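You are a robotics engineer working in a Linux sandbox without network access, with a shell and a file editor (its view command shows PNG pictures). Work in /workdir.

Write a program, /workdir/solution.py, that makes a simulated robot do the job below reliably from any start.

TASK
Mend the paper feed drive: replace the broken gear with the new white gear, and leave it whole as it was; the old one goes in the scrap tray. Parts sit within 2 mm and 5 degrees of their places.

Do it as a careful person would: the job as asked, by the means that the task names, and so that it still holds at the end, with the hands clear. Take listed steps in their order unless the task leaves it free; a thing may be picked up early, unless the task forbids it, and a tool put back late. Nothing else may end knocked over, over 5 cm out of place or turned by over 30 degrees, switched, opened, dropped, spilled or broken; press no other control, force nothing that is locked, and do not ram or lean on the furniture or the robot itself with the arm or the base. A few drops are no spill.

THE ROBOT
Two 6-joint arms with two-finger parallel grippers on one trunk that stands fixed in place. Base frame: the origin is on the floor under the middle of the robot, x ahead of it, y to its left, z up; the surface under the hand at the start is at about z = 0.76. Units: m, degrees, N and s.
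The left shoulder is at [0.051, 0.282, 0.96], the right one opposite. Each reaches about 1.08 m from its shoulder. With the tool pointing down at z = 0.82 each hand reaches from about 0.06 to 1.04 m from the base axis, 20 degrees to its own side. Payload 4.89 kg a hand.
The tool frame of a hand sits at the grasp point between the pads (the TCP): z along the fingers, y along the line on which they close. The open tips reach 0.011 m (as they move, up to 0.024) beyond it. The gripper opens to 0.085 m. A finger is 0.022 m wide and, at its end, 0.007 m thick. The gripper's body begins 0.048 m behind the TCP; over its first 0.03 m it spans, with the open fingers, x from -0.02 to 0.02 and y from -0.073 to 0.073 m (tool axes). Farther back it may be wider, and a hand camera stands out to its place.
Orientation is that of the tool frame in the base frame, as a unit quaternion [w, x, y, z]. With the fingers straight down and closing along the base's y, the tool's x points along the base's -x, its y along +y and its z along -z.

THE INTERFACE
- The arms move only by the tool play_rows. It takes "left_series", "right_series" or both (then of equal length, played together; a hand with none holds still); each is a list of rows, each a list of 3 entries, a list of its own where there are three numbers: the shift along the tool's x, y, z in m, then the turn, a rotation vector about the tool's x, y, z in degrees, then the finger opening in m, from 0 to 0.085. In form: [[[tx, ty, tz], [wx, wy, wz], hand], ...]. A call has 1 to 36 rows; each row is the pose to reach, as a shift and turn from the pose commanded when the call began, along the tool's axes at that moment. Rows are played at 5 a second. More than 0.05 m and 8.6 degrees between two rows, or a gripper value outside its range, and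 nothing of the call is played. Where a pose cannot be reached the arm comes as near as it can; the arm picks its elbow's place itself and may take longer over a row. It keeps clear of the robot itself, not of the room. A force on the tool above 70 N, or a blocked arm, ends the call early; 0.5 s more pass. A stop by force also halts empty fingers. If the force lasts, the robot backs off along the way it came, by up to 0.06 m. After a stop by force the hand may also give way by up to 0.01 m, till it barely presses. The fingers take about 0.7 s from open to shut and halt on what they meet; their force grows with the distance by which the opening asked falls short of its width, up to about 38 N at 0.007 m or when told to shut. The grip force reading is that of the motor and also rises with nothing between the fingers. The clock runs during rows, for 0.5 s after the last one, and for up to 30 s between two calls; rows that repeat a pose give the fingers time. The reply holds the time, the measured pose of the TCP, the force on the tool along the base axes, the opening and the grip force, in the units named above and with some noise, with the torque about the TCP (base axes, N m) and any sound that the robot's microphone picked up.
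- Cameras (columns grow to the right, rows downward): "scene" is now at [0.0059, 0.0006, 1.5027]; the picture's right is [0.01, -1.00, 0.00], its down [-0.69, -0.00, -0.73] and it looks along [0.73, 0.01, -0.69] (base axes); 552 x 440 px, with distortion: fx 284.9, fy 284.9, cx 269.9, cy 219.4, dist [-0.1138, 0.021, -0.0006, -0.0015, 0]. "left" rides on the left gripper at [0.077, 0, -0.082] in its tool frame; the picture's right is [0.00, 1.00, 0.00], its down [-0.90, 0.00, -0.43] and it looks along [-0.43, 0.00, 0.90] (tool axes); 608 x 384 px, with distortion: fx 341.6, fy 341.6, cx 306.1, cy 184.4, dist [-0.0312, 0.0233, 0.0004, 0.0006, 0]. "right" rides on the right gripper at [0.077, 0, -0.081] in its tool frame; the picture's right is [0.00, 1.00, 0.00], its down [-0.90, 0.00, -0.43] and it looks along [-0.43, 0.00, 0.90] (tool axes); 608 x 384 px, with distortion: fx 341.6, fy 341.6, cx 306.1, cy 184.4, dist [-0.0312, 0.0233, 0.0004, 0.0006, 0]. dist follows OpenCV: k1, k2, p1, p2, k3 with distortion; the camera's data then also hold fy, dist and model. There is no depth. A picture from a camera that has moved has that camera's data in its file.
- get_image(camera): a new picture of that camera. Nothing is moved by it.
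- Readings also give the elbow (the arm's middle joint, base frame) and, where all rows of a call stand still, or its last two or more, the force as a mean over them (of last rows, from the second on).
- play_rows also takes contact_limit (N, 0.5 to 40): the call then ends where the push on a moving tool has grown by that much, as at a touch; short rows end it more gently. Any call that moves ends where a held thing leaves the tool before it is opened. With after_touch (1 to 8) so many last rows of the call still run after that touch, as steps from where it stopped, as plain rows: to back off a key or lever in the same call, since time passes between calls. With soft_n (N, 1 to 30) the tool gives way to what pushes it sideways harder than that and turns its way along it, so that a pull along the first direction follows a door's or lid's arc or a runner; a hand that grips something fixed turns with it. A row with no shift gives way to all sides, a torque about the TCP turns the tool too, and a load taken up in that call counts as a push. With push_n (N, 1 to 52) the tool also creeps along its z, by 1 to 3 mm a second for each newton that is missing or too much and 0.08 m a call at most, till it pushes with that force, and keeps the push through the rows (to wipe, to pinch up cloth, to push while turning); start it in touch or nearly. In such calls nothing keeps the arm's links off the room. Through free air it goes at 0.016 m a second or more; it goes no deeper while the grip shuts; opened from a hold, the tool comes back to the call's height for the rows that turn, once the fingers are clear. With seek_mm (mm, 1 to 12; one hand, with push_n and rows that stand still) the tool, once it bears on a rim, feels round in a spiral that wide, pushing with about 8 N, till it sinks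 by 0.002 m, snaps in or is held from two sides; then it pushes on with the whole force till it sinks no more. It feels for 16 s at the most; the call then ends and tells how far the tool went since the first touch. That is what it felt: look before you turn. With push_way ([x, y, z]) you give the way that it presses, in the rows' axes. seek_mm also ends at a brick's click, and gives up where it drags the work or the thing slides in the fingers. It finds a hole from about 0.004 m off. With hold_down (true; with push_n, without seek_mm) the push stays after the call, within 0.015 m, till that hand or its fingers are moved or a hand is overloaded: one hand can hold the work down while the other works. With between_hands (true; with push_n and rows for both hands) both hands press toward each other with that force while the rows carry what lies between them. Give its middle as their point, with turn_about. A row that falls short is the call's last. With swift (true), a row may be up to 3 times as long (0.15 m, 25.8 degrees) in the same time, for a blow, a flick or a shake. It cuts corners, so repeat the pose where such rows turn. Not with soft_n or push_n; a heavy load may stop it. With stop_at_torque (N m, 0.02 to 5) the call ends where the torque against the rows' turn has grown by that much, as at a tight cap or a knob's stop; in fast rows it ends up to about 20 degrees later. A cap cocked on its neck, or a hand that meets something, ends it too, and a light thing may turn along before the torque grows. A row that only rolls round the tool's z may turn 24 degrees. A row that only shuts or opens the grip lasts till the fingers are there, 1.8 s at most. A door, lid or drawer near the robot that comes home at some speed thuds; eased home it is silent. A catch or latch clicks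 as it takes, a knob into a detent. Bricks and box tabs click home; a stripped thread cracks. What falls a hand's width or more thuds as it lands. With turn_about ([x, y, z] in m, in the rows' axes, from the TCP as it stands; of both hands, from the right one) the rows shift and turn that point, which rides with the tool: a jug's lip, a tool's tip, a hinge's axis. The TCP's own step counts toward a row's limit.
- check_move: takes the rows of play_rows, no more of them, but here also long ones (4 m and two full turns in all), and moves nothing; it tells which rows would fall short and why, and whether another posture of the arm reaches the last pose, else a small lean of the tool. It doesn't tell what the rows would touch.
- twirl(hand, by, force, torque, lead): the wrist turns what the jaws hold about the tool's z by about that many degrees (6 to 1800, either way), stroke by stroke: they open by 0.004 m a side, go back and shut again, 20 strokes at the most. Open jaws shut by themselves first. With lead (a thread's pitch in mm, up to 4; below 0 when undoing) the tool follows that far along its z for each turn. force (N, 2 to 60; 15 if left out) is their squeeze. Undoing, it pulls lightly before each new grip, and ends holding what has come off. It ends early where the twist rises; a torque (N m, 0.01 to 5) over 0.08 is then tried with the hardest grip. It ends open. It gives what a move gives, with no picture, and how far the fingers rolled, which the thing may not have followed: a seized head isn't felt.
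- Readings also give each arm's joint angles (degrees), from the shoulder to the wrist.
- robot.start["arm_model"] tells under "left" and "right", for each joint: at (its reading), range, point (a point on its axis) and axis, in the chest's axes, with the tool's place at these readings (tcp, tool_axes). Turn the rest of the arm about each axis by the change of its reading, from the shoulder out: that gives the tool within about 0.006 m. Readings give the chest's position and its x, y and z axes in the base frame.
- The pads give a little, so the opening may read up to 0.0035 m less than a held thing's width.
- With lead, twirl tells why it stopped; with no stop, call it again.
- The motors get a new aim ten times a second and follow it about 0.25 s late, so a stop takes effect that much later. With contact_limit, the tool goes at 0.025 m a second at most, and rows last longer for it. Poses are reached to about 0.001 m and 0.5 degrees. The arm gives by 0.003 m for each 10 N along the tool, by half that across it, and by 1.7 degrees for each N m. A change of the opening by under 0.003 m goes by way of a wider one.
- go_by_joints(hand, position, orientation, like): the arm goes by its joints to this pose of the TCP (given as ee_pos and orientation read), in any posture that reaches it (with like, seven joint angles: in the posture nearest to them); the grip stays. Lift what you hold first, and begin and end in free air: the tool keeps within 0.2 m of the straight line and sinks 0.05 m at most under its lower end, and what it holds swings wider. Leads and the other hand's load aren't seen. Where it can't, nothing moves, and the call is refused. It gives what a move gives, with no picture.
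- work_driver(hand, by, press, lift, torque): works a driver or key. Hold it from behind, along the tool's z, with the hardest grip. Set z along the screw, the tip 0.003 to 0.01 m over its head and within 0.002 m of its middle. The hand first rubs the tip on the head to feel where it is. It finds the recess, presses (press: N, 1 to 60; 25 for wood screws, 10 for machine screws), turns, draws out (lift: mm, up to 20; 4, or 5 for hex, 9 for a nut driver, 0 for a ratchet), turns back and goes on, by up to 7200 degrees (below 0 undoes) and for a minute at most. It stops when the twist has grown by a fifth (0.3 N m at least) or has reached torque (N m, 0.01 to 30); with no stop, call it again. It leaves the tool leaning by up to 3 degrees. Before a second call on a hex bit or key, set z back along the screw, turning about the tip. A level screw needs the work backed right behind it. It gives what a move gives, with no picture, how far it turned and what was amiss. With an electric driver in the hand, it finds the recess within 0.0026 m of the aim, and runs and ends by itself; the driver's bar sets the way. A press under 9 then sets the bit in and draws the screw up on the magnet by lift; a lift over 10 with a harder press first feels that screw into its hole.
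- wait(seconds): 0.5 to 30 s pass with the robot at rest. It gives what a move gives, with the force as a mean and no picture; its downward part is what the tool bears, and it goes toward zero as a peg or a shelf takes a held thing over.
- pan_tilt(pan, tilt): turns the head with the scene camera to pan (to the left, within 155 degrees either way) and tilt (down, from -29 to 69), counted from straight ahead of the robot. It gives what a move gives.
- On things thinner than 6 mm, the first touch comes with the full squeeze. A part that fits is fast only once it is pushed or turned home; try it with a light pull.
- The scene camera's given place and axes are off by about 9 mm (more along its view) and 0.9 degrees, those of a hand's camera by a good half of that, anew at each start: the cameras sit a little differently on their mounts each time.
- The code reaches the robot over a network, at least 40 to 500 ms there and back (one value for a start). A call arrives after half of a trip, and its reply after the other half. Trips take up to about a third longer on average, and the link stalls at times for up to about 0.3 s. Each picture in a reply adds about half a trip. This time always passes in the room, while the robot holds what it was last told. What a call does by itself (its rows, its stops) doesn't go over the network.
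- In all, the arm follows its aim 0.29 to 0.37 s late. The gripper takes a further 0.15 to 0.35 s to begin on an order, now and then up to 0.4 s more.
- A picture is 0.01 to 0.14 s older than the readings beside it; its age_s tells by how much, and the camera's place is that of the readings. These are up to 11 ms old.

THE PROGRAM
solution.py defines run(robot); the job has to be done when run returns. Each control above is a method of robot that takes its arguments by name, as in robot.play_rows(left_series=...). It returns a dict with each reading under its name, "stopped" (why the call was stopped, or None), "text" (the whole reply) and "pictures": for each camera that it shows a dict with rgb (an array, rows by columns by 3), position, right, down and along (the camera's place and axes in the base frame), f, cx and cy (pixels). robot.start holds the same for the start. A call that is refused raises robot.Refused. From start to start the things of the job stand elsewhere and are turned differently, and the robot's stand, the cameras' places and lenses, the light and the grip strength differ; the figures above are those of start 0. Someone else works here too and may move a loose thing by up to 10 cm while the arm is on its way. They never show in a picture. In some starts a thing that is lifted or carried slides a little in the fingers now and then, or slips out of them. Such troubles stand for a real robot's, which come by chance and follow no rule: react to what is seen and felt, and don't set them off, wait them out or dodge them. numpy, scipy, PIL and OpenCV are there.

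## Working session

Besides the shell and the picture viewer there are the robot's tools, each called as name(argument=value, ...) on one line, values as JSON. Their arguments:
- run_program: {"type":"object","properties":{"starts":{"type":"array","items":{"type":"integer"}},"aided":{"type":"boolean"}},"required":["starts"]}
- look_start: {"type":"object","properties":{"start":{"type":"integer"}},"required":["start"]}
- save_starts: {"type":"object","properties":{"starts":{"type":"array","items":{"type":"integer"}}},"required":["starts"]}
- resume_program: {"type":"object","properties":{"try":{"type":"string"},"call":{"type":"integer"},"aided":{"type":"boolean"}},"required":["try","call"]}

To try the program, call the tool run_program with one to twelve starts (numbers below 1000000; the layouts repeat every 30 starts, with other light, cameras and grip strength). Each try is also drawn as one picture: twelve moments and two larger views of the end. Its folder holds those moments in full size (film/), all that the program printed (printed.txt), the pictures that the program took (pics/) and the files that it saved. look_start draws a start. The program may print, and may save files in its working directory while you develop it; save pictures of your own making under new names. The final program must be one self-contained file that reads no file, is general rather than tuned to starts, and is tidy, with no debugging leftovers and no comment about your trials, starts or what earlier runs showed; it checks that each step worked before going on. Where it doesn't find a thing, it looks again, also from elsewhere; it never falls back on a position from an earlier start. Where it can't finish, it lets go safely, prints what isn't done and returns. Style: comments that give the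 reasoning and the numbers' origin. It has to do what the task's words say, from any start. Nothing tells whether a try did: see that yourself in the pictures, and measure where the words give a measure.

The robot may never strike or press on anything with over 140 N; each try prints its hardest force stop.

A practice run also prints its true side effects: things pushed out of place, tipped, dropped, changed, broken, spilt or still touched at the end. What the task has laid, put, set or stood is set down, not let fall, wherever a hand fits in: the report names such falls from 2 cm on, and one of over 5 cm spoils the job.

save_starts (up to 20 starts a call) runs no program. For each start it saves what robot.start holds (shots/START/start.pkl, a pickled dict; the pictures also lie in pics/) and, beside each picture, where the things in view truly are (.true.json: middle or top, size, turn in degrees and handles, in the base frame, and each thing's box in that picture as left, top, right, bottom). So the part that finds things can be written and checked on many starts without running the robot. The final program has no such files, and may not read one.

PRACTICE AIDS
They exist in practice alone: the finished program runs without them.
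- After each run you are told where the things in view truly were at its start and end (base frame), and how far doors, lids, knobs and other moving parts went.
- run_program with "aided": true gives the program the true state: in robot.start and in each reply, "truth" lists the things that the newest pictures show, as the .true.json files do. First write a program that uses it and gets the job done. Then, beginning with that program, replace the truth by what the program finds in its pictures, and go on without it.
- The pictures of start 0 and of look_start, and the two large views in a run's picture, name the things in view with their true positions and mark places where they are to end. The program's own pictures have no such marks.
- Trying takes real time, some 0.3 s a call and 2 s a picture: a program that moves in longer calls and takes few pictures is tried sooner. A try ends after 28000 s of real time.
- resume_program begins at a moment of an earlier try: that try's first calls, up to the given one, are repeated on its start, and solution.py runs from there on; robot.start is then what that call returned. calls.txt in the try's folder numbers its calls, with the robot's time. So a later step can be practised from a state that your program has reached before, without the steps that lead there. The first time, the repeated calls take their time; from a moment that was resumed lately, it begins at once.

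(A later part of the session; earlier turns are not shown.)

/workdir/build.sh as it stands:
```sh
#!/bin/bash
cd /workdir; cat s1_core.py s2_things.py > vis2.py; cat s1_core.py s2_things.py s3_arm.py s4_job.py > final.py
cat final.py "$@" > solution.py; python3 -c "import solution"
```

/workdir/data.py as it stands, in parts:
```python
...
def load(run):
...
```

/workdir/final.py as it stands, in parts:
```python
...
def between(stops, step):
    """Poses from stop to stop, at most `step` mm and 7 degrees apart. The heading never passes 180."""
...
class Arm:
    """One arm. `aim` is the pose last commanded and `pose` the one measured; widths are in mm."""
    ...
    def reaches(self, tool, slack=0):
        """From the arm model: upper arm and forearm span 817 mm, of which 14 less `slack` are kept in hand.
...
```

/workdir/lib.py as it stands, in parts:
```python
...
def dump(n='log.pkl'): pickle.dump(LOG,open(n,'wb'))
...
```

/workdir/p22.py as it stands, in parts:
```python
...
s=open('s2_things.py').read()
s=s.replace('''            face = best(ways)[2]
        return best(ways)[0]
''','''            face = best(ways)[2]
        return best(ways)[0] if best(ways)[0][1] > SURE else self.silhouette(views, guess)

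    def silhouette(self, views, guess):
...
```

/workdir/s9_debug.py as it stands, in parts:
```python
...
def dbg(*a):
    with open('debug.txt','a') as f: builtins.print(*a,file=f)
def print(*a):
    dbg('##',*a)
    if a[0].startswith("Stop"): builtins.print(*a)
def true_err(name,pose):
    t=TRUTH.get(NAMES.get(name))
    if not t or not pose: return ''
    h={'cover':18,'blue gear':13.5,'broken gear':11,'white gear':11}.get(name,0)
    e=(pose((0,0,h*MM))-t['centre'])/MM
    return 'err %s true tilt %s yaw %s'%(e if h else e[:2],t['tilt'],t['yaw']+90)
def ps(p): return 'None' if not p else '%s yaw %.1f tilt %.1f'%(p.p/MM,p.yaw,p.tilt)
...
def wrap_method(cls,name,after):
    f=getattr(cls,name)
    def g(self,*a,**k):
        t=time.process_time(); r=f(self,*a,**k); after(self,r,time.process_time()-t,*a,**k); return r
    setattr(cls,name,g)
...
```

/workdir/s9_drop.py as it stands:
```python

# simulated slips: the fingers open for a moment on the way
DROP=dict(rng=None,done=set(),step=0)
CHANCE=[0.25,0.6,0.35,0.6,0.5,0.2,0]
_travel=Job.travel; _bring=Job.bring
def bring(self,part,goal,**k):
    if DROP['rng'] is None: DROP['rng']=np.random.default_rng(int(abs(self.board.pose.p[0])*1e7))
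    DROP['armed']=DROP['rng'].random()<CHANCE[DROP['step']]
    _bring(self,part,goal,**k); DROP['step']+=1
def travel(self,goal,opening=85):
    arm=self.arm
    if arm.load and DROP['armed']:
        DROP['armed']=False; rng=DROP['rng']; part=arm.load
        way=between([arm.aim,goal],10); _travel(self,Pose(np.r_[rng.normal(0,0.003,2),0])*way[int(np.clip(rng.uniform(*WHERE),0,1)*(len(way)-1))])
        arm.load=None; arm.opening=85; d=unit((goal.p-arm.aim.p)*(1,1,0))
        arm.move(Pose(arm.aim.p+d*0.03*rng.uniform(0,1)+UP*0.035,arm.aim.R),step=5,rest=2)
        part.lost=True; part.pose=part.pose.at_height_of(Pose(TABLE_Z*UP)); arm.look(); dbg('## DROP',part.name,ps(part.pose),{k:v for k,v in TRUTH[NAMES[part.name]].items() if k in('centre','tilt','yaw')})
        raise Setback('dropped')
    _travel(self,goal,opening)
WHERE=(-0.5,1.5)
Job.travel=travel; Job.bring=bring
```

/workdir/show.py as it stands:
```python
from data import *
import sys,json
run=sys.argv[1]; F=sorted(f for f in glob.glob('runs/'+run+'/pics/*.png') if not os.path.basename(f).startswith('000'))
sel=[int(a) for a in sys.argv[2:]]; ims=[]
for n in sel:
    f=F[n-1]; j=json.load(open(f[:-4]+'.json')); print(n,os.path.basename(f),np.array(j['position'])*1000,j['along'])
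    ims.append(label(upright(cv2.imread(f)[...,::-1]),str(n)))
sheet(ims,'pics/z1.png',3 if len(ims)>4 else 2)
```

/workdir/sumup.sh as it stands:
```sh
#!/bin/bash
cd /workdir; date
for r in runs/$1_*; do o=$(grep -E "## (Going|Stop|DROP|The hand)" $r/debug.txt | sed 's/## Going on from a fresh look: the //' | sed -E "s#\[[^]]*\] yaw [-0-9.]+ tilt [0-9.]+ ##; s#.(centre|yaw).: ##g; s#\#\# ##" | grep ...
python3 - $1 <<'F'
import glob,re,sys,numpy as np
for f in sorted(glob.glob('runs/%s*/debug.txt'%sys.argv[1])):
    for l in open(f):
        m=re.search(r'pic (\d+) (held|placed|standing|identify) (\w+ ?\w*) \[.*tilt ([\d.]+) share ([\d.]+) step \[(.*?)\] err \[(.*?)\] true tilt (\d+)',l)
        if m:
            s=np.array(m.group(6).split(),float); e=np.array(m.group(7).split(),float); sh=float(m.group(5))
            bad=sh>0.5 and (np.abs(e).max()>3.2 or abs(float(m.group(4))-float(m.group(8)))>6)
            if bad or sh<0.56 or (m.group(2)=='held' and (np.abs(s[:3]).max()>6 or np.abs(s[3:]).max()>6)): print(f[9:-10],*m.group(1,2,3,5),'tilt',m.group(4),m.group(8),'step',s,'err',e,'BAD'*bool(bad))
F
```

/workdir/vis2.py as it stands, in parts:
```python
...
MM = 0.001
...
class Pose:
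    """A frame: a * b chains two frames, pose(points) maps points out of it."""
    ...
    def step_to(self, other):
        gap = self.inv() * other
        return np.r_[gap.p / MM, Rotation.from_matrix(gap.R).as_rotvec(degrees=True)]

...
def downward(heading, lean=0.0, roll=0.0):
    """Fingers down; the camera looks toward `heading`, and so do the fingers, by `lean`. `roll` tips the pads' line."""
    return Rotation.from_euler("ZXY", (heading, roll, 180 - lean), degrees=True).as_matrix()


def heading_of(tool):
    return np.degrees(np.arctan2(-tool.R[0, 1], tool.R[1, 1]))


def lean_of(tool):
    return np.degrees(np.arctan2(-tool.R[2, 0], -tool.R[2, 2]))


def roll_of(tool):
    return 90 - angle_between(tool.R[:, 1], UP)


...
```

```bash
cd /workdir && python3 - <<'F'
import glob,re
for f in sorted(glob.glob('runs/04[024]_*/debug.txt')+glob.glob('runs/03[5-7]_*/debug.txt')):
    t=open(f).read()
    if 'blue gear slipped' in t or 'DROP' in t: continue
    rows=re.findall(r'pic \d+ (standing|held|placed) blue gear \[.*?\] yaw ([-\d.]+) .* true tilt \d+ yaw ([-\d.]+)',t)
    if rows and abs((float(rows[-1][2])+180)%360-180)>2.5:
        print(f[5:-10],' '.join('%s %.0f/%.0f'%(k[0],float(a),float(b)) for k,a,b in rows),re.findall(r'PLAN blue gear (\w+ h[-\d]+ \w+ lean[-\d]+)',t))
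print(len(glob.glob('runs/04[024]_*/debug.txt')+glob.glob('runs/03[5-7]_*/debug.txt')))
F
```

```text
040_start122 s -0/0 h -4/-4 p -4/-4 s -4/-4 h -0/2 p -0/3 ['right h90 Goal lean15', 'right h86 Goal lean15']
040_start159 s 0/0 h 1/-5 p 1/-5 s 1/-5 h 0/-6 p 0/-6 ['left h-90 Goal lean-0', 'left h-89 Goal lean0']
040_start162 s 0/0 h 2/-6 p 2/-6 s 2/-6 h 0/-8 p 0/-8 ['right h90 Goal lean10', 'right h92 Goal lean10']
040_start96 s -0/0 h -3/2 h -4/6 p -5/5 s -5/5 h -0/10 p 0/10 ['left h-90 Goal lean0', 'left h-95 Goal lean0']
37
```

```bash
cd /workdir && cat >> s9_debug.py <<'F'
wrap_method(Gear,'silhouette',lambda s,r,t,*a:dbg('  pic',STATE['n'],'SILH',s.name,ps(r[0]),'%.2f'%r[1],true_err(s.name,r[0])))
F
./build.sh s9_debug.py s9_drop.py
```

```text
(no output)
```

run_program(starts=[209,210,211,212,213,214,215,216,217,218], aided=true)

```text
start 209: the program ran to its end; ended at 943 s after 358 calls; force stops 0; side effects: none; picture: runs/051_start209/film.png
truly, at the start (base frame, m): black gear middle [0.84, -0.007, 0.81], turned -90.0 degrees; white gear middle [0.727, 0.202, 0.777], turned -103.0 degrees; blue gear middle [0.84, -0.062, 0.816], turned -90.0 degrees; clear gear cover middle [0.84, -0.03, 0.82], turned -90.0 degrees; broken gear middle [0.84, -0.034, 0.814], turned -90.0 degrees; scrap tray top [0.769, -0.224, 0.764], turned -57.0 degrees; scrap tray middle [0.769, -0.224, 0.772], turned -57.0 degrees; gear peg board middle [0.773, 0.231, 0.768], turned -103.0 degrees; printer module middle [0.958, -0.369, 0.779], turned 88.0 degrees
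truly, at the end (base frame, m): black gear middle [0.84, -0.007, 0.81], turned -90.0 degrees; white gear middle [0.914, -0.073, 0.775], turned -2.0 degrees; blue gear middle [0.801, 0.185, 0.779], turned -92.0 degrees; clear gear cover middle [0.719, -0.029, 0.778], turned -91.0 degrees; broken gear middle [0.768, -0.225, 0.775], turned -88.0 degrees; scrap tray top [0.769, -0.224, 0.764], turned -57.0 degrees
Stopping, because the white gear is not to be seen. Not done: fit the white gear, refit the blue gear, refit the cover, check the scrap tray.

start 210: the program ran to its end; ended at 485 s after 212 calls; force stops 0; side effects: none; picture: runs/051_start210/film.png
truly, at the start (base frame, m): black gear middle [0.79, 0.043, 0.81], turned -90.0 degrees; white gear middle [0.672, 0.172, 0.777], turned -71.0 degrees; blue gear middle [0.79, -0.012, 0.816], turned -90.0 degrees; clear gear cover middle [0.79, 0.02, 0.82], turned -90.0 degrees; broken gear middle [0.79, 0.016, 0.814], turned -90.0 degrees; scrap tray top [0.721, -0.245, 0.764], turned -92.0 degrees; scrap tray middle [0.721, -0.245, 0.772], turned -92.0 degrees; gear peg board middle [0.695, 0.22, 0.768], turned -71.0 degrees; printer module middle [0.908, -0.319, 0.779], turned 88.0 degrees
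truly, at the end (base frame, m): black gear middle [0.79, 0.043, 0.81], turned -90.0 degrees; white gear middle [0.79, 0.017, 0.814], turned -78.0 degrees; blue gear middle [0.79, -0.013, 0.816], turned -3.0 degrees; clear gear cover middle [0.79, 0.02, 0.82], turned -90.0 degrees; broken gear middle [0.719, -0.243, 0.775], turned -92.0 degrees; scrap tray top [0.721, -0.245, 0.764], turned -92.0 degrees

start 211: the program ran to its end; ended at 405 s after 156 calls; force stops 0; side effects: none; picture: runs/051_start211/film.png
truly, at the start (base frame, m): black gear middle [0.74, 0.143, 0.81], turned -90.0 degrees; white gear middle [0.669, 0.334, 0.777], turned -68.0 degrees; blue gear middle [0.74, 0.088, 0.816], turned -90.0 degrees; clear gear cover middle [0.74, 0.12, 0.82], turned -90.0 degrees; broken gear middle [0.74, 0.116, 0.814], turned -90.0 degrees; scrap tray top [0.647, -0.141, 0.764], turned -112.0 degrees; gear peg board middle [0.69, 0.383, 0.768], turned -68.0 degrees; scrap tray middle [0.647, -0.141, 0.772], turned -112.0 degrees; leaflet middle [0.934, 0.281, 0.893], turned -92.0 degrees; printer module middle [0.858, -0.219, 0.779], turned 88.0 degrees; small module board middle [0.877, -0.219, 0.786], turned 88.0 degrees; printer module middle [0.859, -0.299, 0.779], turned 88.0 degrees
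truly, at the end (base frame, m): black gear middle [0.74, 0.143, 0.81], turned -90.0 degrees; white gear middle [0.74, 0.116, 0.814], turned -74.0 degrees; blue gear middle [0.74, 0.088, 0.816], turned -90.0 degrees; clear gear cover middle [0.74, 0.12, 0.82], turned -90.0 degrees; broken gear middle [0.644, -0.141, 0.775], turned -97.0 degrees; scrap tray top [0.647, -0.141, 0.764], turned -112.0 degrees; gear peg board middle [0.69, 0.384, 0.768], turned -68.0 degrees

start 212: the program ran to its end; ended at 505 s after 189 calls; force stops 0; side effects: none; picture: runs/051_start212/film.png
truly, at the start (base frame, m): black gear middle [0.84, -0.007, 0.81], turned -90.0 degrees; white gear middle [0.74, 0.186, 0.777], turned -78.0 degrees; blue gear middle [0.84, -0.062, 0.816], turned -90.0 degrees; clear gear cover middle [0.84, -0.03, 0.82], turned -90.0 degrees; broken gear middle [0.84, -0.034, 0.814], turned -90.0 degrees; scrap tray top [0.786, -0.324, 0.764], turned -109.0 degrees; scrap tray middle [0.786, -0.324, 0.772], turned -109.0 degrees; gear peg board middle [0.769, 0.231, 0.768], turned -78.0 degrees; printer module middle [0.958, -0.369, 0.779], turned 88.0 degrees
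truly, at the end (base frame, m): black gear middle [0.84, -0.007, 0.81], turned -90.0 degrees; white gear middle [0.84, -0.034, 0.814], turned -75.0 degrees; blue gear middle [0.84, -0.062, 0.816], turned 11.0 degrees; clear gear cover middle [0.84, -0.03, 0.82], turned -90.0 degrees; broken gear middle [0.786, -0.324, 0.775], turned -94.0 degrees; scrap tray top [0.786, -0.324, 0.764], turned -109.0 degrees

start 213: the program ran to its end; ended at 631 s after 219 calls; force stops 0; side effects: none; picture: runs/051_start213/film.png
truly, at the start (base frame, m): black gear middle [0.79, 0.143, 0.81], turned -90.0 degrees; white gear middle [0.689, 0.349, 0.777], turned -90.0 degrees; blue gear middle [0.79, 0.088, 0.816], turned -90.0 degrees; clear gear cover middle [0.79, 0.12, 0.82], turned -90.0 degrees; broken gear middle [0.79, 0.116, 0.814], turned -90.0 degrees; scrap tray top [0.699, 0.119, 0.767], turned 0.0 degrees; gear peg board middle [0.728, 0.387, 0.768], turned -90.0 degrees; scrap tray middle [0.698, 0.119, 0.775], turned 0.0 degrees; printer module middle [0.908, -0.219, 0.779], turned 88.0 degrees
truly, at the end (base frame, m): black gear middle [0.79, 0.143, 0.81], turned -90.0 degrees; white gear middle [0.79, 0.116, 0.814], turned -90.0 degrees; blue gear middle [0.79, 0.088, 0.816], turned -103.0 degrees; clear gear cover middle [0.79, 0.12, 0.82], turned -90.0 degrees; broken gear middle [0.695, 0.12, 0.778], turned 69.0 degrees; scrap tray top [0.698, 0.119, 0.767], turned 0.0 degrees; gear peg board middle [0.728, 0.387, 0.768], turned -90.0 degrees

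start 214: the program ran to its end; ended at 336 s after 150 calls; force stops 0; side effects: none; picture: runs/051_start214/film.png
truly, at the start (base frame, m): black gear middle [0.84, -0.007, 0.81], turned -90.0 degrees; white gear middle [0.735, 0.212, 0.777], turned -120.0 degrees; blue gear middle [0.84, -0.062, 0.816], turned -90.0 degrees; clear gear cover middle [0.84, -0.03, 0.82], turned -90.0 degrees; broken gear middle [0.84, -0.034, 0.814], turned -90.0 degrees; scrap tray top [0.737, -0.04, 0.767], turned -129.0 degrees; scrap tray middle [0.736, -0.04, 0.775], turned -129.0 degrees; gear peg board middle [0.788, 0.226, 0.768], turned -120.0 degrees
truly, at the end (base frame, m): black gear middle [0.84, -0.007, 0.81], turned -91.0 degrees; white gear middle [0.84, -0.033, 0.814], turned -124.0 degrees; blue gear middle [0.84, -0.062, 0.817], turned -103.0 degrees; clear gear cover middle [0.84, -0.03, 0.82], turned -90.0 degrees; broken gear middle [0.736, -0.039, 0.778], turned -9.0 degrees; scrap tray top [0.737, -0.04, 0.767], turned -129.0 degrees

start 215: the program ran to its end; ended at 350 s after 149 calls; force stops 0; side effects: none; picture: runs/051_start215/film.png
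truly, at the start (base frame, m): black gear middle [0.79, -0.007, 0.81], turned -90.0 degrees; white gear middle [0.628, 0.17, 0.777], turned -93.0 degrees; blue gear middle [0.79, -0.062, 0.816], turned -90.0 degrees; clear gear cover middle [0.79, -0.03, 0.82], turned -90.0 degrees; broken gear middle [0.79, -0.034, 0.814], turned -90.0 degrees; scrap tray top [0.692, -0.289, 0.764], turned -70.0 degrees; scrap tray middle [0.692, -0.289, 0.772], turned -70.0 degrees; printer module middle [0.908, -0.369, 0.779], turned 88.0 degrees; small module board middle [0.927, -0.369, 0.786], turned 88.0 degrees; printer module middle [0.909, -0.449, 0.779], turned 88.0 degrees; small module board middle [0.928, -0.45, 0.786], turned 88.0 degrees; gear peg board middle [0.668, 0.206, 0.768], turned -93.0 degrees; printer module middle [0.976, -0.37, 0.779], turned 89.0 degrees; printer module middle [0.975, -0.45, 0.779], turned 90.0 degrees; small module board middle [0.995, -0.371, 0.786], turned 89.0 degrees; small module board middle [0.995, -0.45, 0.786], turned 90.0 degrees
truly, at the end (base frame, m): black gear middle [0.79, -0.007, 0.81], turned -90.0 degrees; white gear middle [0.79, -0.033, 0.814], turned -91.0 degrees; blue gear middle [0.79, -0.062, 0.817], turned 112.0 degrees; clear gear cover middle [0.79, -0.03, 0.82], turned -90.0 degrees; broken gear middle [0.693, -0.289, 0.775], turned -85.0 degrees; scrap tray top [0.692, -0.289, 0.764], turned -70.0 degrees; scrap tray middle [0.692, -0.289, 0.772], turned -70.0 degrees

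start 216: the program ran to its end; ended at 341 s after 152 calls; force stops 0; side effects: none; picture: runs/051_start216/film.png
truly, at the start (base frame, m): black gear middle [0.79, 0.143, 0.81], turned -90.0 degrees; white gear middle [0.677, 0.357, 0.777], turned -94.0 degrees; blue gear middle [0.79, 0.088, 0.816], turned -90.0 degrees; clear gear cover middle [0.79, 0.12, 0.82], turned -90.0 degrees; broken gear middle [0.79, 0.116, 0.814], turned -90.0 degrees; scrap tray top [0.695, 0.033, 0.767], turned 58.0 degrees; gear peg board middle [0.718, 0.392, 0.768], turned -94.0 degrees; scrap tray middle [0.695, 0.033, 0.775], turned 58.0 degrees
truly, at the end (base frame, m): black gear middle [0.79, 0.143, 0.81], turned -90.0 degrees; white gear middle [0.79, 0.116, 0.814], turned -101.0 degrees; blue gear middle [0.79, 0.088, 0.816], turned -93.0 degrees; clear gear cover middle [0.79, 0.12, 0.82], turned -90.0 degrees; broken gear middle [0.694, 0.033, 0.778], turned -92.0 degrees; scrap tray top [0.695, 0.033, 0.767], turned 58.0 degrees; gear peg board middle [0.715, 0.39, 0.768], turned -90.0 degrees

start 217: the program ran to its end; ended at 188 s after 90 calls; force stops 0; side effects: none; picture: runs/051_start217/film.png
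truly, at the start (base frame, m): black gear middle [0.84, 0.143, 0.81], turned -90.0 degrees; white gear middle [0.716, 0.352, 0.777], turned -108.0 degrees; blue gear middle [0.84, 0.088, 0.816], turned -90.0 degrees; clear gear cover middle [0.84, 0.12, 0.82], turned -90.0 degrees; broken gear middle [0.84, 0.116, 0.814], turned -90.0 degrees; scrap tray top [0.745, -0.08, 0.764], turned -94.0 degrees; gear peg board middle [0.764, 0.376, 0.768], turned -108.0 degrees; scrap tray middle [0.745, -0.08, 0.772], turned -94.0 degrees
truly, at the end (base frame, m): black gear middle [0.84, 0.143, 0.81], turned -90.0 degrees; white gear middle [0.716, 0.352, 0.777], turned -108.0 degrees; blue gear middle [0.837, 0.48, 0.774], turned 145.0 degrees; clear gear cover middle [0.72, 0.12, 0.778], turned -90.0 degrees; broken gear middle [0.84, 0.117, 0.814], turned -90.0 degrees; scrap tray top [0.745, -0.08, 0.764], turned -94.0 degrees; gear peg board middle [0.764, 0.376, 0.768], turned -108.0 degrees
Stopping, because the blue gear would not go to its place. Not done: take the blue gear off, scrap the broken gear, fit the white gear, refit the blue gear, refit the cover, check the scrap tray.

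start 218: the program ran to its end; ended at 412 s after 177 calls; force stops 0; side effects: none; picture: runs/051_start218/film.png
truly, at the start (base frame, m): black gear middle [0.74, 0.143, 0.81], turned -90.0 degrees; white gear middle [0.645, 0.377, 0.777], turned -123.0 degrees; blue gear middle [0.74, 0.088, 0.816], turned -90.0 degrees; clear gear cover middle [0.74, 0.12, 0.82], turned -90.0 degrees; broken gear middle [0.74, 0.116, 0.814], turned -90.0 degrees; scrap tray top [0.725, -0.111, 0.764], turned -105.0 degrees; scrap tray middle [0.725, -0.111, 0.772], turned -105.0 degrees; gear peg board middle [0.698, 0.388, 0.768], turned -123.0 degrees; printer module middle [0.858, -0.219, 0.779], turned 88.0 degrees
truly, at the end (base frame, m): black gear middle [0.74, 0.143, 0.81], turned -90.0 degrees; white gear middle [0.74, 0.117, 0.814], turned -121.0 degrees; blue gear middle [0.74, 0.088, 0.816], turned -148.0 degrees; clear gear cover middle [0.74, 0.12, 0.82], turned -90.0 degrees; broken gear middle [0.724, -0.11, 0.775], turned -103.0 degrees; scrap tray top [0.725, -0.111, 0.764], turned -105.0 degrees; gear peg board middle [0.696, 0.387, 0.768], turned -124.0 degrees
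```

```bash
cd /workdir && ./sumup.sh 051 | cut -c1-420 | head -30; echo; tail -n +28 runs/051_start217/debug.txt | cut -c1-230 | head -50
```

```text
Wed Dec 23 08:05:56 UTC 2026
runs/051_start209: DROP blue gear {[0.761, -0.075, 0.779], -102.0, 'tilt': 60}|DROP broken gear {[0.769, -0.222, 0.775], -90.0, 'tilt': 0}|DROP white gear {[0.914, -0.073, 0.775], -2.0, 'tilt': 35}|Stopping, because the white gear is not to be seen. Not done: fit the white gear|
runs/051_start210: DROP cover {[0.657, 0.019, 0.778], -87.0, 'tilt': 180}|DROP blue gear {[0.659, 0.224, 0.779], -101.0, 'tilt': 0}|DROP white gear {[0.702, 0.13, 0.771], -79.0, 'tilt': 0}|blue gear has moved.|DROP blue gear {[0.665, 0.229, 0.78], -102.0, 'tilt': 38}|
runs/051_start211: DROP white gear {[0.689, 0.274, 0.771], -74.0, 'tilt': 0}|DROP cover {[0.625, 0.119, 0.778], -88.0, 'tilt': 0}|
runs/051_start212: DROP cover {[0.72, -0.031, 0.778], -90.0, 'tilt': 0}|DROP blue gear {[0.684, 0.234, 0.773], -50.0, 'tilt': 180}|DROP cover {[0.843, -0.03, 0.824], -91.0, 'tilt': 4}|
runs/051_start213: DROP cover {[0.67, -0.036, 0.778], -90.0, 'tilt': 0}|DROP blue gear {[0.765, 0.348, 0.779], -89.0, 'tilt': 0}|DROP broken gear {[0.665, 0.128, 0.777], 70.0, 'tilt': 3}|DROP white gear {[0.735, 0.241, 0.771], -90.0, 'tilt': 0}|DROP cover {[0.813, 0.12, 0.826], -103.0, 'tilt': 23}|
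runs/051_start214: DROP broken gear {[0.696, -0.055, 0.777], -16.0, 'tilt': 3}|DROP white gear {[0.77, 0.14, 0.771], -123.0, 'tilt': 0}|
runs/051_start215: DROP blue gear {[0.736, 0.096, 0.773], -92.0, 'tilt': 0}|DROP blue gear {[0.783, 0.081, 0.774], 122.0, 'tilt': 37}|blue gear did not go home.|
runs/051_start216: DROP broken gear {[0.704, 0.055, 0.779], -90.0, 'tilt': 3}|white gear has moved.|DROP white gear {[0.681, 0.316, 0.771], -100.0, 'tilt': 0}|
runs/051_start217: DROP blue gear {[0.791, 0.183, 0.773], -43.0, 'tilt': 180}|left arm did not get through.|left arm did not get through.|left arm did not get through.|left arm did not get through.|left arm did not get through.|left arm did not get through.|left arm did not get through.|left arm did not get through.|left arm did not get through.|left arm did not get through.|left arm did not get through.|left arm did
runs/051_start218: DROP blue gear {[0.66, 0.064, 0.78], -135.0, 'tilt': 64}|DROP blue gear {[0.721, 0.241, 0.773], -148.0, 'tilt': 0}|
start209 16 identify blue gear 0.04 tilt 128.4 60 step [ 198.8  -18.2   75.8  -22.  -126.4    0.2] err [262.3   3.4  48.8] 
start209 44 identify white gear 0.09 tilt 178.0 35 step [-36.3  -5.6  79.8 177.6 -16.2  -1.8] err [-73.3  -2.9  53.8] 
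start209 49 identify white gear 0.18 tilt 75.4 35 step [-77.2   5.    0.5  61.6 -51.5 -63. ] err [-95.1 -50.  -11.6] 
start209 54 identify white gear 0.17 tilt 75.2 35 step [ 90.7   3.7   1.1 -43.6  67.  -63.2] err [-45.7 132.3 -11.2] 
start209 60 identify white gear 0.15 tilt 108.1 35 step [ 96.7  11.2   5.7 112.4  17.9 -50. ] err [-47.4 122.9 -12.8] 
start209 65 identify white gear 0.20 tilt 103.7 35 step [ 93.9  50.6   5.6  54.  -95.2 -52.1] err [-97.9 127.9 -12.1] 
start209 67 identify white gear 0.14 tilt 72.8 35 step [ 52.3 -32.9  -1.8 -42.3 -65.2 -63.9] err [-34.6  74.8 -13.7] 
start209 73 identify white gear 0.10 tilt 100.7 35 step [-22.7  -5.9  72.3  58.2 -89.2 -53.4] err [-73.2   0.2  55.2] 
start209 78 identify white gear 0.17 tilt 68.2 35 step [ 91.1   3.8   1.  -37.9  62.  -65.3] err [-45.6 132.2 -10. ] 
start209 80 identify white gear 0.16 tilt 64.0 35 step [  51.4 -110.8   58.   -63.8  -24.5  -66.4] err [42.5 59.6 47.6] 
start209 86 identify white gear 0.08 tilt 70.3 35 step [-35.2  47.8  67.   57.9  47.4 -64.6] err [-114.7   10.1   55.8] 
start209 91 identify white gear 0.22 tilt 97.8 35 step [-80.8   3.7   0.9 -99.8 -27.2 -54.8] err [-103.   -36.5  -15.5] 
start209 92 identify white gear 0.04 tilt 119.1 35 step [ -71.4 -222.2   77.8  124.8    0.8  -44.4] err [ 132.1 -101.    57.3] 
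start209 98 identify white gear 0.09 tilt 3.3 35 step [-37.4  -6.6  60.8   1.6   3.  -74.7] err [-72.3  -3.9  56.8] 
start209 101 identify white gear 0.17 tilt 107.2 35 step [ -33.7  -60.5   28.2  -42.8 -104.7  -50.5] err [-30.1 -17.3   9.9] 
start209 106 identify white gear 0.22 tilt 69.8 35 step [-68.2 -34.4   1.4  63.1 -39.6 -64.7] err [-53.3 -51.3  -9.8] 
start209 112 identify white gear 0.17 tilt 57.5 35 step [ 93.2   8.9   7.3 -35.   50.5 -68.1] err [-50.7 135.   -1.9] 
start209 117 identify white gear 0.07 tilt 140.2 35 step [-41.   33.5  50.4 103.1 102.1 -31.9] err [-105.6    2.1   27.1] 
start209 122 identify white gear 0.09 tilt 49.6 35 step [-35.2  -8.4  62.9 -43.3  30.7 -69.8] err [-70.8   6.   55.1] 

    26 r take bring t54 5 [841.2 120.9 839.2] h90 e [1.0 1.3 0.0] F [-0.7 -0.4 -1.4] w54.3 heard: pop
    27 r take bring t56 6 [841.6 120.2 871.4] h90 e [1.4 0.6 0.2] F [-0.1 -0.4 -1.1] w54.3
    28 r travel travel t59 11 [719.3 121.8 830.8] h90 e [-0.9  1.5  0.5] F [ 1.0 -0.3  1.5] w54.3
  pic 11 held cover [719.8 121.9 804.2] yaw -0.0 tilt 0.2 share 0.71 step [ 0.5 -1.0 -0.3 -0.1  0.1  0.1] err [0.8 0.9 0.2] true tilt 0 yaw 0.0 0.4s
    30 r lower put t63 13 [719.6 121.2 791.6] h90 e [-0.4  0.4  0.2] F [-0.4  0.3 -0.8] w54.3
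    31 r lower put t65 14 [719.6 120.3 786.5] h90 e [-0.4 -0.5 14.1] F [0.3 0.7 2.7] w54.3 stopped in row 7 (right hand): the force on the tool changed by as muc
    32 r spread let_go t67 3 [720.7 120.2 786.7] h90 e [ 1.1 -0.1  0.2] F [-0.2  0.0 -0.6] w67.1
    33 r let_go put t70 8 [720.1 102.3 825.7] h90 e [ 0.5  0.6 -0.7] F [-0.4  0.1  0.5] w67.1
  pic 12 placed cover [720.5 119.8 759.9] yaw -0.1 tilt 0.4 share 0.85 step [ 0.7 -1.0 -0.2 -0.4 -0.2 -0.0] err [ 0.5 -0.1 -0.1] true tilt 0 yaw 0.0 0.4s
## Done: take the cover off.
PLAN blue gear left h-90 Goal lean0 roll0 rho0 [-0.0  0.0 23.2] w44/57 0.9s
    35 r travel travel t76 22 [ 497.5 -498.7 1078.6] h-0 e [-2.5  1.3 -1.4] F [ 0.5 -0.2 -0.1] w84.9
    36 l travel travel t81 19 [840.9  84.4 872.0] h-90 e [ 0.7 -4.2  1.9] F [-0.5  0.8 -0.6] w57.0
    37 l align take t83 3 [841.2  87.4 870.2] h-90 e [ 1.0 -1.2  0.1] F [ 0.9 -0.5  0.7] w57.0
  pic 13 standing blue gear [839.5  87.9 803.0] yaw -0.1 tilt 0.0 share 0.77 step [-0.7 -0.7 -0.0  0.0  0.0 -0.0] err [-0.5 -0.1  0.5] true tilt 0 yaw 0.0 0.2s
    39 l take bring t86 11 [839.4  89.6 826.5] h-90 e [-0.1  1.7  0.4] F [-0.7 -0.8  0.1] w57.0
    40 l align take t87 2 [840.6  87.4 825.5] h-90 e [ 1.1 -0.5 -0.6] F [ 0.2 -0.3 -0.3] w57.0
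    41 l align take t88 2 [839.8  87.6 826.3] h-90 e [ 0.3 -0.3  0.2] F [-0.1  0.6  0.5] w57.0
    42 l spread take t90 3 [839.8  87.7 826.3] h-90 e [ 0.3 -0.2  0.2] F [0.1 0.2 2.2] w44.1
    43 l take bring t92 5 [839.9  87.4 837.7] h-90 e [ 0.4 -0.5 -0.4] F [ 0.0 -0.3 -0.8] w44.1
    44 l take bring t94 6 [838.9  87.4 868.7] h-90 e [-0.6 -0.5 -1.4] F [-0.1 -0.4  0.5] w44.1
    45 l travel travel t96 8 [825.7 155.9 860.4] h-91 e [-0.9 -2.6  0.6] F [ 0.1 -0.3 -0.1] w44.1
    46 l travel put t99 10 [822.3 171.9 895.3] h-91 e [-0.9 -1.7  0.5] F [0.0 0.1 0.0] w85.0
## DROP blue gear [825.8 156.1 760.0] yaw -0.7 tilt 0.2 {'centre': [0.791, 0.183, 0.773], 'yaw': -43.0, 'tilt': 180}
## Going on from a fresh look: dropped.
    48 l travel travel t104 17 [ 747.5  156.3 1002.2] h0 e [-0.3  0.2 -0.7] F [-0.2 -0.2  0.5] w85.0
  spot peg board 0.87 [764.1 379.1 766.0] yaw 71.3 tilt 0.0 err [0.1 3.1] true tilt 0 yaw -18.0
  spot scrap tray 0.68 [745.2 -76.1 764.0] yaw -3.2 tilt 0.0 err [0.2 3.9] true tilt 0 yaw -4.0
  pic 15 glimpses blue gear [[785.0, 176.0, 795.0], [1017.0, 96.0, 795.0], [1017.0, 276.0, 795.0]] [0.791, 0.183, 0.773] 0.1s
    50 l travel travel t109 22 [781.0 179.8 886.2] h125 e [ 0.7 -2.7  0.2] F [-0.7  0.1 -0.4] w85.0
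    52 l travel travel t113 15 [790.7 180.5 900.7] h50 e [ 0.5 -1.6 -0.3] F [ 0.0  0.0 -0.7] w85.0
    54 l travel travel t117 12 [793.3 175.3 890.2] h0 e [ 0.2 -0.5 -0.5] F [-1.4 -1.1  1.4] w85.0
    56 l travel travel t120 15 [787.7 167.3 895.6] h-70 e [-0.0 -0.9 -0.4] F [ 0.2 -0.8 -0.1] w85.0
    58 l travel travel t124 12 [781.9 167.9 901.1] h-125 e [ 1.6 -1.3  0.1] F [-0.4  0.5 -0.3] w85.0
  pic 20 identify blue gear [790.2 183.3 787.3] yaw 0.1 tilt 179.9 share 0.85 step [-35.8  26.8  27.4 179.9   1.4  -0.3] err [-0.8  0.3  0.8] true tilt 180 yaw 47.0 5.4s
PLAN blue gear none 0.3s
PLAN blue gear left h0 Stand lean40 roll-0 rho-140 [-11.5  -0.0   1.9] w44/57 1.8s
    60 l travel travel t137 23 [749.1 185.7 819.7] h0 e [-1.3  2.4  0.6] F [-0.2 -0.3 -0.2] w57.3
  pic 21 standing blue gear [790.2 183.3 787.3] yaw 0.1 tilt 179.9 share 1.00 step [0.0 0.0 0.0 0.0 0.0 0.0] err [-0.8  0.3  0.8] true tilt 180 yaw 47.0 0.0s
    62 l take bring t140 11 [780.1 183.2 786.2] h0 e [ 1.4 -0.1  0.8] F [-0.4  0.3  0.8] w57.3
    63 l align take t141 2 [778.1 183.3 786.0] h0 e [-0.6 -0.0  0.6] F [ 0.5  0.1 -0.2] w57.3
    64 l spread take t144 3 [778.1 182.5 786.0] h0 e [-0.6 -0.8  0.6] F [ 0.3 -0.9  0.2] w44.0
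    65 l take bring t146 6 [766.3 182.2 797.2] h0 e [-0.6 -1.1 -0.2] F [-0.1 -0.2 -0.1] w44.0
    66 l take bring t148 6 [765.1 182.8 828.6] h0 e [-1.8 -0.5 -0.8] F [-0.7 -0.1  0.2] w44.0
    67 l travel travel t153 25 [825.0 488.2 837.4] h-89 e [-1.2 -5.9  4.0] F [ 0.3 -1.0 -0.5] w44.0 left hand out of reach, approached as far as the arm can: row 22 (row 
## Going on from a fresh look: the left arm did not get through.
    68 l travel travel t154 5 [824.8 489.7 837.5] h-89 e [-1.4 -4.4  4.1] F [ 0.7 -0.4  0.0] w44.0 left hand out of reach, approached as far as the arm can: row 2 (row 2
## Going on from a fresh look: the left arm did not get through.
    69 l travel travel t156 5 [824.8 489.6 837.4] h-89 e [-1.4 -4.5  4.0] F [ 0.3 -0.7 -0.3] w44.0 left hand out of reach, approached as far as the arm can: row 2 (row 2
## Going on from a fresh look: the left arm did not get through.
```

```bash
cd /workdir && grep -E "pic|##|PLAN" runs/051_start209/debug.txt | sed -n '/scrap the broken/,$p' | cut -c1-190 | head -32
```

```text
## Done: scrap the broken gear.
PLAN white gear right h92 Goal lean5 roll0 rho5 [-1.4 -0.4 26.2] w39/52 0.2s
  pic 37 standing white gear [727.0 202.5 766.0] yaw 76.9 tilt 0.0 share 0.97 step [-1.8 -1.0  0.0  0.0  0.0  0.0] err [-0.0  0.5  0.0] true tilt 0 yaw -13.0 0.2s
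## DROP white gear [844.5 -39.2 760.0] yaw 74.8 tilt 0.1 {'centre': [0.914, -0.073, 0.775], 'yaw': -2.0, 'tilt': 35}
## Going on from a fresh look: dropped.
  pic 39 glimpses white gear [[842.0, -38.0, 795.0], [806.0, -106.0, 795.0], [842.0, 50.0, 795.0]] [0.914, -0.073, 0.775] 0.1s
  pic 44 SILH white gear [840.5 -75.6 839.8] yaw 64.3 tilt 178.0 0.09 err [-73.3  -2.9  53.8] true tilt 35 yaw 88.0
  pic 44 identify white gear [840.5 -75.6 839.8] yaw 64.3 tilt 178.0 share 0.09 step [-36.3  -5.6  79.8 177.6 -16.2  -1.8] err [-73.3  -2.9  53.8] true tilt 35 yaw 88.0 6.1s
  pic 49 SILH white gear [ 819.4 -112.3  760.6] yaw -1.8 tilt 75.4 0.18 err [-95.1 -50.0 -11.6] true tilt 35 yaw 88.0
  pic 49 identify white gear [ 819.4 -112.3  760.6] yaw -1.8 tilt 75.4 share 0.18 step [-77.2   5.0   0.5  61.6 -51.5 -63.0] err [-95.1 -50.0 -11.6] true tilt 35 yaw 88.0 6.5s
  pic 54 SILH white gear [864.8  49.3 761.0] yaw -14.4 tilt 75.2 0.17 err [-45.7 132.3 -11.2] true tilt 35 yaw 88.0
  pic 54 identify white gear [864.8  49.3 761.0] yaw -14.4 tilt 75.2 share 0.17 step [ 90.7   3.7   1.1 -43.6  67.0 -63.2] err [-45.7 132.3 -11.2] true tilt 35 yaw 88.0 6.0s
  pic 55 glimpses white gear [[859.0, 22.0, 795.0], [819.0, 22.0, 795.0], [915.0, 14.0, 795.0]] [0.914, -0.073, 0.775] 0.1s
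  pic 60 SILH white gear [859.1  57.1 765.6] yaw 64.6 tilt 108.1 0.15 err [-47.4 122.9 -12.8] true tilt 35 yaw 88.0
  pic 60 identify white gear [859.1  57.1 765.6] yaw 64.6 tilt 108.1 share 0.15 step [ 96.7  11.2   5.7 112.4  17.9 -50.0] err [-47.4 122.9 -12.8] true tilt 35 yaw 88.0 6.4s
  pic 65 SILH white gear [820.3  64.7 765.5] yaw -28.8 tilt 103.7 0.20 err [-97.9 127.9 -12.1] true tilt 35 yaw 88.0
  pic 65 identify white gear [820.3  64.7 765.5] yaw -28.8 tilt 103.7 share 0.20 step [ 93.9  50.6   5.6  54.0 -95.2 -52.1] err [-97.9 127.9 -12.1] true tilt 35 yaw 88.0 6.3s
  pic 67 SILH white gear [889.9   2.7 758.1] yaw -10.2 tilt 72.8 0.14 err [-34.6  74.8 -13.7] true tilt 35 yaw 88.0
  pic 67 identify white gear [889.9   2.7 758.1] yaw -10.2 tilt 72.8 share 0.14 step [ 52.3 -32.9  -1.8 -42.3 -65.2 -63.9] err [-34.6  74.8 -13.7] true tilt 35 yaw 88.0 3.2s
  pic 68 glimpses white gear [[844.0, -38.0, 795.0], [840.0, 46.0, 795.0], [924.0, -26.0, 795.0]] [0.914, -0.073, 0.775] 0.0s
  pic 73 SILH white gear [844.4 -62.6 832.3] yaw -23.2 tilt 100.7 0.10 err [-73.2   0.2  55.2] true tilt 35 yaw 88.0
  pic 73 identify white gear [844.4 -62.6 832.3] yaw -23.2 tilt 100.7 share 0.10 step [-22.7  -5.9  72.3  58.2 -89.2 -53.4] err [-73.2   0.2  55.2] true tilt 35 yaw 88.0 6.0s
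  pic 78 SILH white gear [864.7  49.7 760.9] yaw -13.0 tilt 68.2 0.17 err [-45.6 132.2 -10.0] true tilt 35 yaw 88.0
  pic 78 identify white gear [864.7  49.7 760.9] yaw -13.0 tilt 68.2 share 0.17 step [ 91.1   3.8   1.0 -37.9  62.0 -65.3] err [-45.6 132.2 -10.0] true tilt 35 yaw 88.0 6.4s
  pic 80 SILH white gear [964.9 -18.6 817.8] yaw 22.9 tilt 64.0 0.16 err [42.5 59.6 47.6] true tilt 35 yaw 88.0
  pic 80 identify white gear [964.9 -18.6 817.8] yaw 22.9 tilt 64.0 share 0.16 step [  51.4 -110.8   58.0  -63.8  -24.5  -66.4] err [42.5 59.6 47.6] true tilt 35 yaw 88.0 3.0s
  pic 81 glimpses white gear [[833.0, -34.0, 795.0], [833.0, -74.0, 795.0], [1033.0, -138.0, 795.0]] [0.914, -0.073, 0.775] 0.0s
  pic 86 SILH white gear [789.2 -60.5 827.1] yaw 21.7 tilt 70.3 0.08 err [-114.7   10.1   55.8] true tilt 35 yaw 88.0
  pic 86 identify white gear [789.2 -60.5 827.1] yaw 21.7 tilt 70.3 share 0.08 step [-35.2  47.8  67.0  57.9  47.4 -64.6] err [-114.7   10.1   55.8] true tilt 35 yaw 88.0 6.3s
  pic 91 SILH white gear [ 819.7 -116.2  761.0] yaw 62.6 tilt 97.8 0.22 err [-103.0  -36.5  -15.5] true tilt 35 yaw 88.0
  pic 91 identify white gear [ 819.7 -116.2  761.0] yaw 62.6 tilt 97.8 share 0.22 step [-80.8   3.7   0.9 -99.8 -27.2 -54.8] err [-103.0  -36.5  -15.5] true tilt 35 yaw 88.0 6.1s
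  pic 92 SILH white gear [1040.2 -166.4  837.6] yaw 58.4 tilt 119.1 0.04 err [ 132.1 -101.0   57.3] true tilt 35 yaw 88.0
```

```bash
cd /workdir && python3 - <<'F'
import pickle,glob
s=pickle.load(open(sorted(glob.glob('shots/*/start.pkl'))[0],'rb'))
for side in ('left','right'):
    m=s['arm_model'][side]
    for j in (m['joints'] if 'joints' in m else m): print(side,j)
F
grep -rh "out of reach" runs/051_start217/printed.txt | head -2; sed -n 60,70p runs/051_start217/calls.txt | tr '\n' ';'; python3 show.py 051_start209 39 55 68 81
```

```text
left at
left range
left point
left axis
left slides
left tcp
left tool_axes
right at
right range
right point
right axis
right slides
right tcp
right tool_axes
60 136.9 s play_rows;61 137.0 s get_image;62 140.0 s play_rows;63 141.2 s play_rows;64 143.6 s play_rows;65 145.6 s play_rows;66 147.5 s play_rows;67 152.9 s play_rows;68 154.3 s play_rows;69 155.6 s play_rows;70 156.9 s play_rows;39 152_right.png [ 690.3  -39.4 1086.4] [0.4265, 0.003, -0.9045]
55 191_left.png [ 644.1  302.1 1084.2] [0.4348, 0.0003, -0.9005]
68 221_left.png [ 663.6    2.  1086. ] [0.4346, 0.0011, -0.9006]
81 252_left.png [ 544.3 -297.3 1012.8] [0.7123, -0.0011, -0.7019]
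```

View /workdir/pics/z1.png

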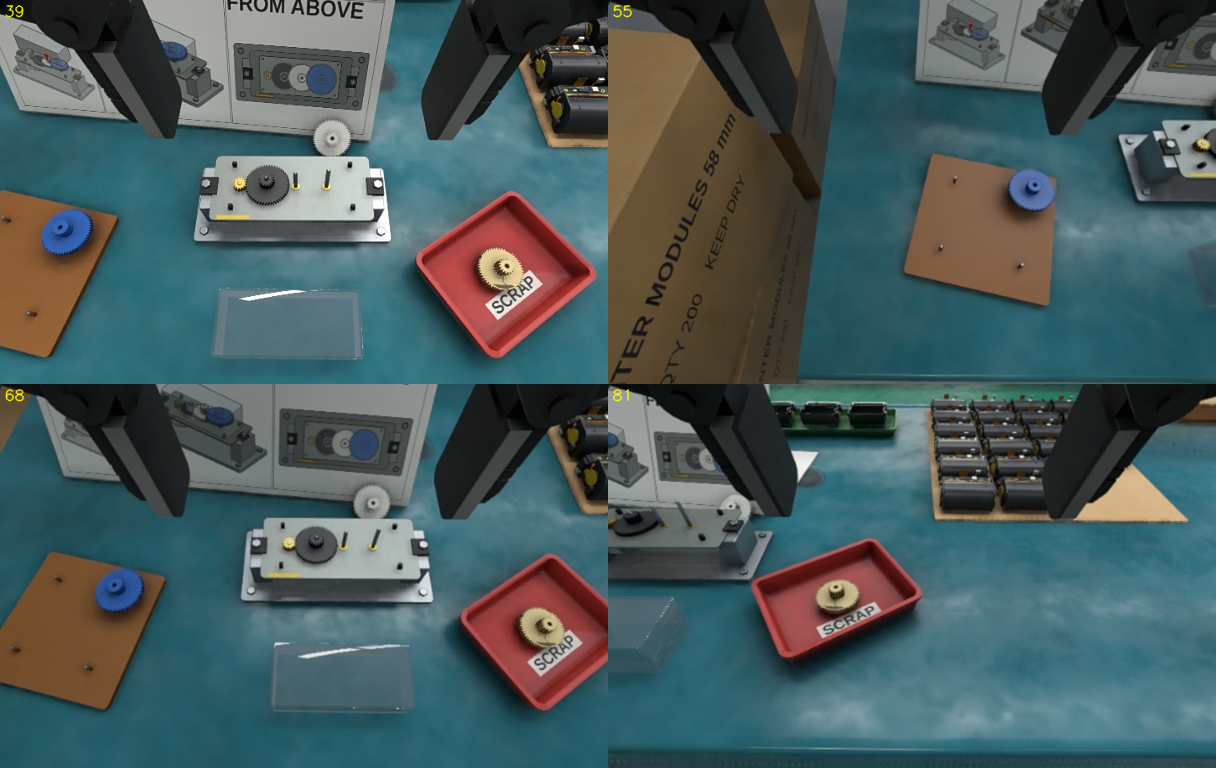

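```bash
cd /workdir && python3 - <<'F'
import pickle,glob
s=pickle.load(open(sorted(glob.glob('shots/*/start.pkl'))[0],'rb'))
for side in ('left','right'): print(side,s['arm_model'][side]['range'],s['arm_model'][side]['at'])
F
cat > s9_probe.py <<'F'

def run(robot):
    s=robot.start; print({k:v for k,v in s.items() if 'joint' in k}); 
    arm=Arm(robot,'left'); print(arm.pose.p, heading_of(arm.pose), lean_of(arm.pose), roll_of(arm.pose))
    print([l for l in s['text'].split('\n') if 'reach' in l])
    def chk(p,h,l):
        way=between([arm.aim,Pose(np.array(p)*MM,downward(h,l))],40)[-36:]
        steps=[arm.aim.step_to(q) for q in way]
        r=robot.check_move(left_series=[[(t[:3]*MM).tolist(),t[3:].tolist(),0.04] for t in steps])
        print(p,h,l,len(way),r['text'][:330].replace('\n',' | '))
    chk((826,494,833),-89,-70); chk((826,494,833),-89,-60); chk((826,440,833),-89,-70); chk((826,540,833),-89,-70); chk((700,494,833),-89,-70); chk((826,494,833),-75,-70)
F
./build.sh s9_probe.py
```

```text
left [[-170.0, 170.0], [-95.0, 112.0], [0.0, 0.0], [2.0, 164.0], [-66.0, 273.0], [-170.0, 170.0], [-175.0, 175.0]] [3.65, -6.04, 0.0, 97.04, 90.99, 90.0, 3.64]
right [[-170.0, 170.0], [-95.0, 112.0], [0.0, 0.0], [2.0, 164.0], [-66.0, 273.0], [-170.0, 170.0], [-175.0, 175.0]] [9.44, 10.35, 0.0, 81.33, 91.68, 90.0, 9.45]
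```

resume_program(try="051_start217", call=67)

```text
start 217: the program ran to its end; ended at 154 s after 6 calls; force stops 0; side effects: drive last is still touched; picture: runs/052_start217/film.png
truly, at the start (base frame, m): black gear middle [0.84, 0.143, 0.81], turned -90.0 degrees; white gear middle [0.716, 0.352, 0.777], turned -108.0 degrees; blue gear middle [0.84, 0.088, 0.816], turned -90.0 degrees; clear gear cover middle [0.84, 0.12, 0.82], turned -90.0 degrees; broken gear middle [0.84, 0.116, 0.814], turned -90.0 degrees; scrap tray top [0.745, -0.08, 0.764], turned -94.0 degrees; gear peg board middle [0.764, 0.376, 0.768], turned -108.0 degrees; scrap tray middle [0.745, -0.08, 0.772], turned -94.0 degrees
truly, at the end (base frame, m): black gear middle [0.84, 0.143, 0.81], turned -90.0 degrees; white gear middle [0.716, 0.352, 0.777], turned -108.0 degrees; blue gear middle [0.825, 0.504, 0.829], turned 164.0 degrees; clear gear cover middle [0.72, 0.12, 0.778], turned -90.0 degrees; broken gear middle [0.84, 0.117, 0.814], turned -90.0 degrees; scrap tray top [0.745, -0.08, 0.764], turned -94.0 degrees; gear peg board middle [0.764, 0.376, 0.768], turned -108.0 degrees; leaflet middle [1.023, 0.257, 0.893], turned -82.0 degrees
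{'left_joint angles': [1.7, 59.1, 0.0, 68.7, 120.6, 158.3, -82.0], 'right_joint angles': [-27.7, -8.7, 0.0, 107.5, 99.0, 90.0, -27.5], "left joints allow a turn about the tool's z of": [0.0, -110.0]}
[0.825  0.4883 0.8374] -88.7218322434198 -68.50061843525677 0.2821783537786189
["left hand out of reach, approached as far as the arm can: row 22 (row 22: the arm would meet the robot's body; short by 0.004 m and 2.0 degrees)"]
(826, 494, 833) -89 -70 1 left hand would fall short: row 1 (row 1: the arm would meet the robot's body; short by 0.006 m and 1.0 degrees; no clear posture reaches the last pose from here; it does with the tool turned by [0.0, 5.0, 14.0] degrees about the base axes)
(826, 494, 833) -89 -60 2 every row is in reach
(826, 440, 833) -89 -70 2 every row is in reach
(826, 540, 833) -89 -70 2 left hand would fall short: row 1, 2 (row 1: the arm would meet the robot's body; short by 0.023 m and 1.0 degrees; no clear posture reaches the last pose from here; it does with the tool turned by [0.0, 5.0, 14.0] degrees about the base axes)
(700, 494, 833) -89 -70 4 left hand would fall short: row 1, 2, 3, 4 (row 1: the arm would meet the robot's body; short by 0.007 m and 0.0 degrees; no clear posture reaches the last pose from here; it does with the tool turned by [0.0, 5.0, 14.0] degrees about the base axes)
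(826, 494, 833) -75 -70 2 every row is in reach
```

```bash
cd /workdir && cat > s9_probe.py <<'F'

def run(robot):
    import pickle
    rng=np.random.default_rng(1); out=[]
    for side in ('left','right'):
        arm=Arm(robot,side); n=0
        while n<260:
            p=np.array([rng.uniform(0.55,0.92),rng.uniform(-0.35,0.6)*arm.sign,rng.uniform(0.78,0.86)])
            if n%2: h,l,r=rng.choice([-90,90])+rng.normal(0,8),rng.uniform(-72,-45),0
            else: h,l,r=rng.uniform(-137,137),rng.uniform(-72,47),rng.uniform(-35,35)*(n%4==0)
            t=Pose(p,downward(h,l,r))
            if not arm.reaches(t): continue
            n+=1
            a=np.r_[arm.aim.p,0,0,0]; b=np.r_[p,h,l,r]
            way=[Pose(e[:3],downward(*e[3:])) for e in np.linspace(a,b,13)[1:]]
            steps=[arm.aim.step_to(q) for q in way]
            try: txt=robot.check_move(**{side+'_series':[[(s[:3]*MM).tolist(),s[3:].tolist(),0.04] for s in steps]})['text']
            except robot.Refused as e: txt='REF '+str(e)
            out.append((side,p,h,l,r,txt))
    pickle.dump(out,open('probe.pkl','wb'))
F
./build.sh s9_probe.py
```

```text
(no output)
```

run_program(starts=[217], aided=true)

```text
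start 217: the program ran to its end; ended at 44 s after 520 calls; force stops 0; side effects: none; picture: runs/053_start217/film.png
truly, at the start (base frame, m): black gear middle [0.84, 0.143, 0.81], turned -90.0 degrees; white gear middle [0.716, 0.352, 0.777], turned -108.0 degrees; blue gear middle [0.84, 0.088, 0.816], turned -90.0 degrees; clear gear cover middle [0.84, 0.12, 0.82], turned -90.0 degrees; broken gear middle [0.84, 0.116, 0.814], turned -90.0 degrees; scrap tray top [0.745, -0.08, 0.764], turned -94.0 degrees; gear peg board middle [0.764, 0.376, 0.768], turned -108.0 degrees; scrap tray middle [0.745, -0.08, 0.772], turned -94.0 degrees
truly, at the end (base frame, m): black gear middle [0.84, 0.143, 0.81], turned -90.0 degrees; white gear middle [0.716, 0.352, 0.777], turned -108.0 degrees; blue gear middle [0.84, 0.088, 0.816], turned -90.0 degrees; clear gear cover middle [0.84, 0.12, 0.82], turned -90.0 degrees; broken gear middle [0.84, 0.116, 0.814], turned -90.0 degrees; scrap tray top [0.745, -0.08, 0.764], turned -94.0 degrees; gear peg board middle [0.764, 0.376, 0.768], turned -108.0 degrees; scrap tray middle [0.745, -0.08, 0.772], turned -94.0 degrees
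```

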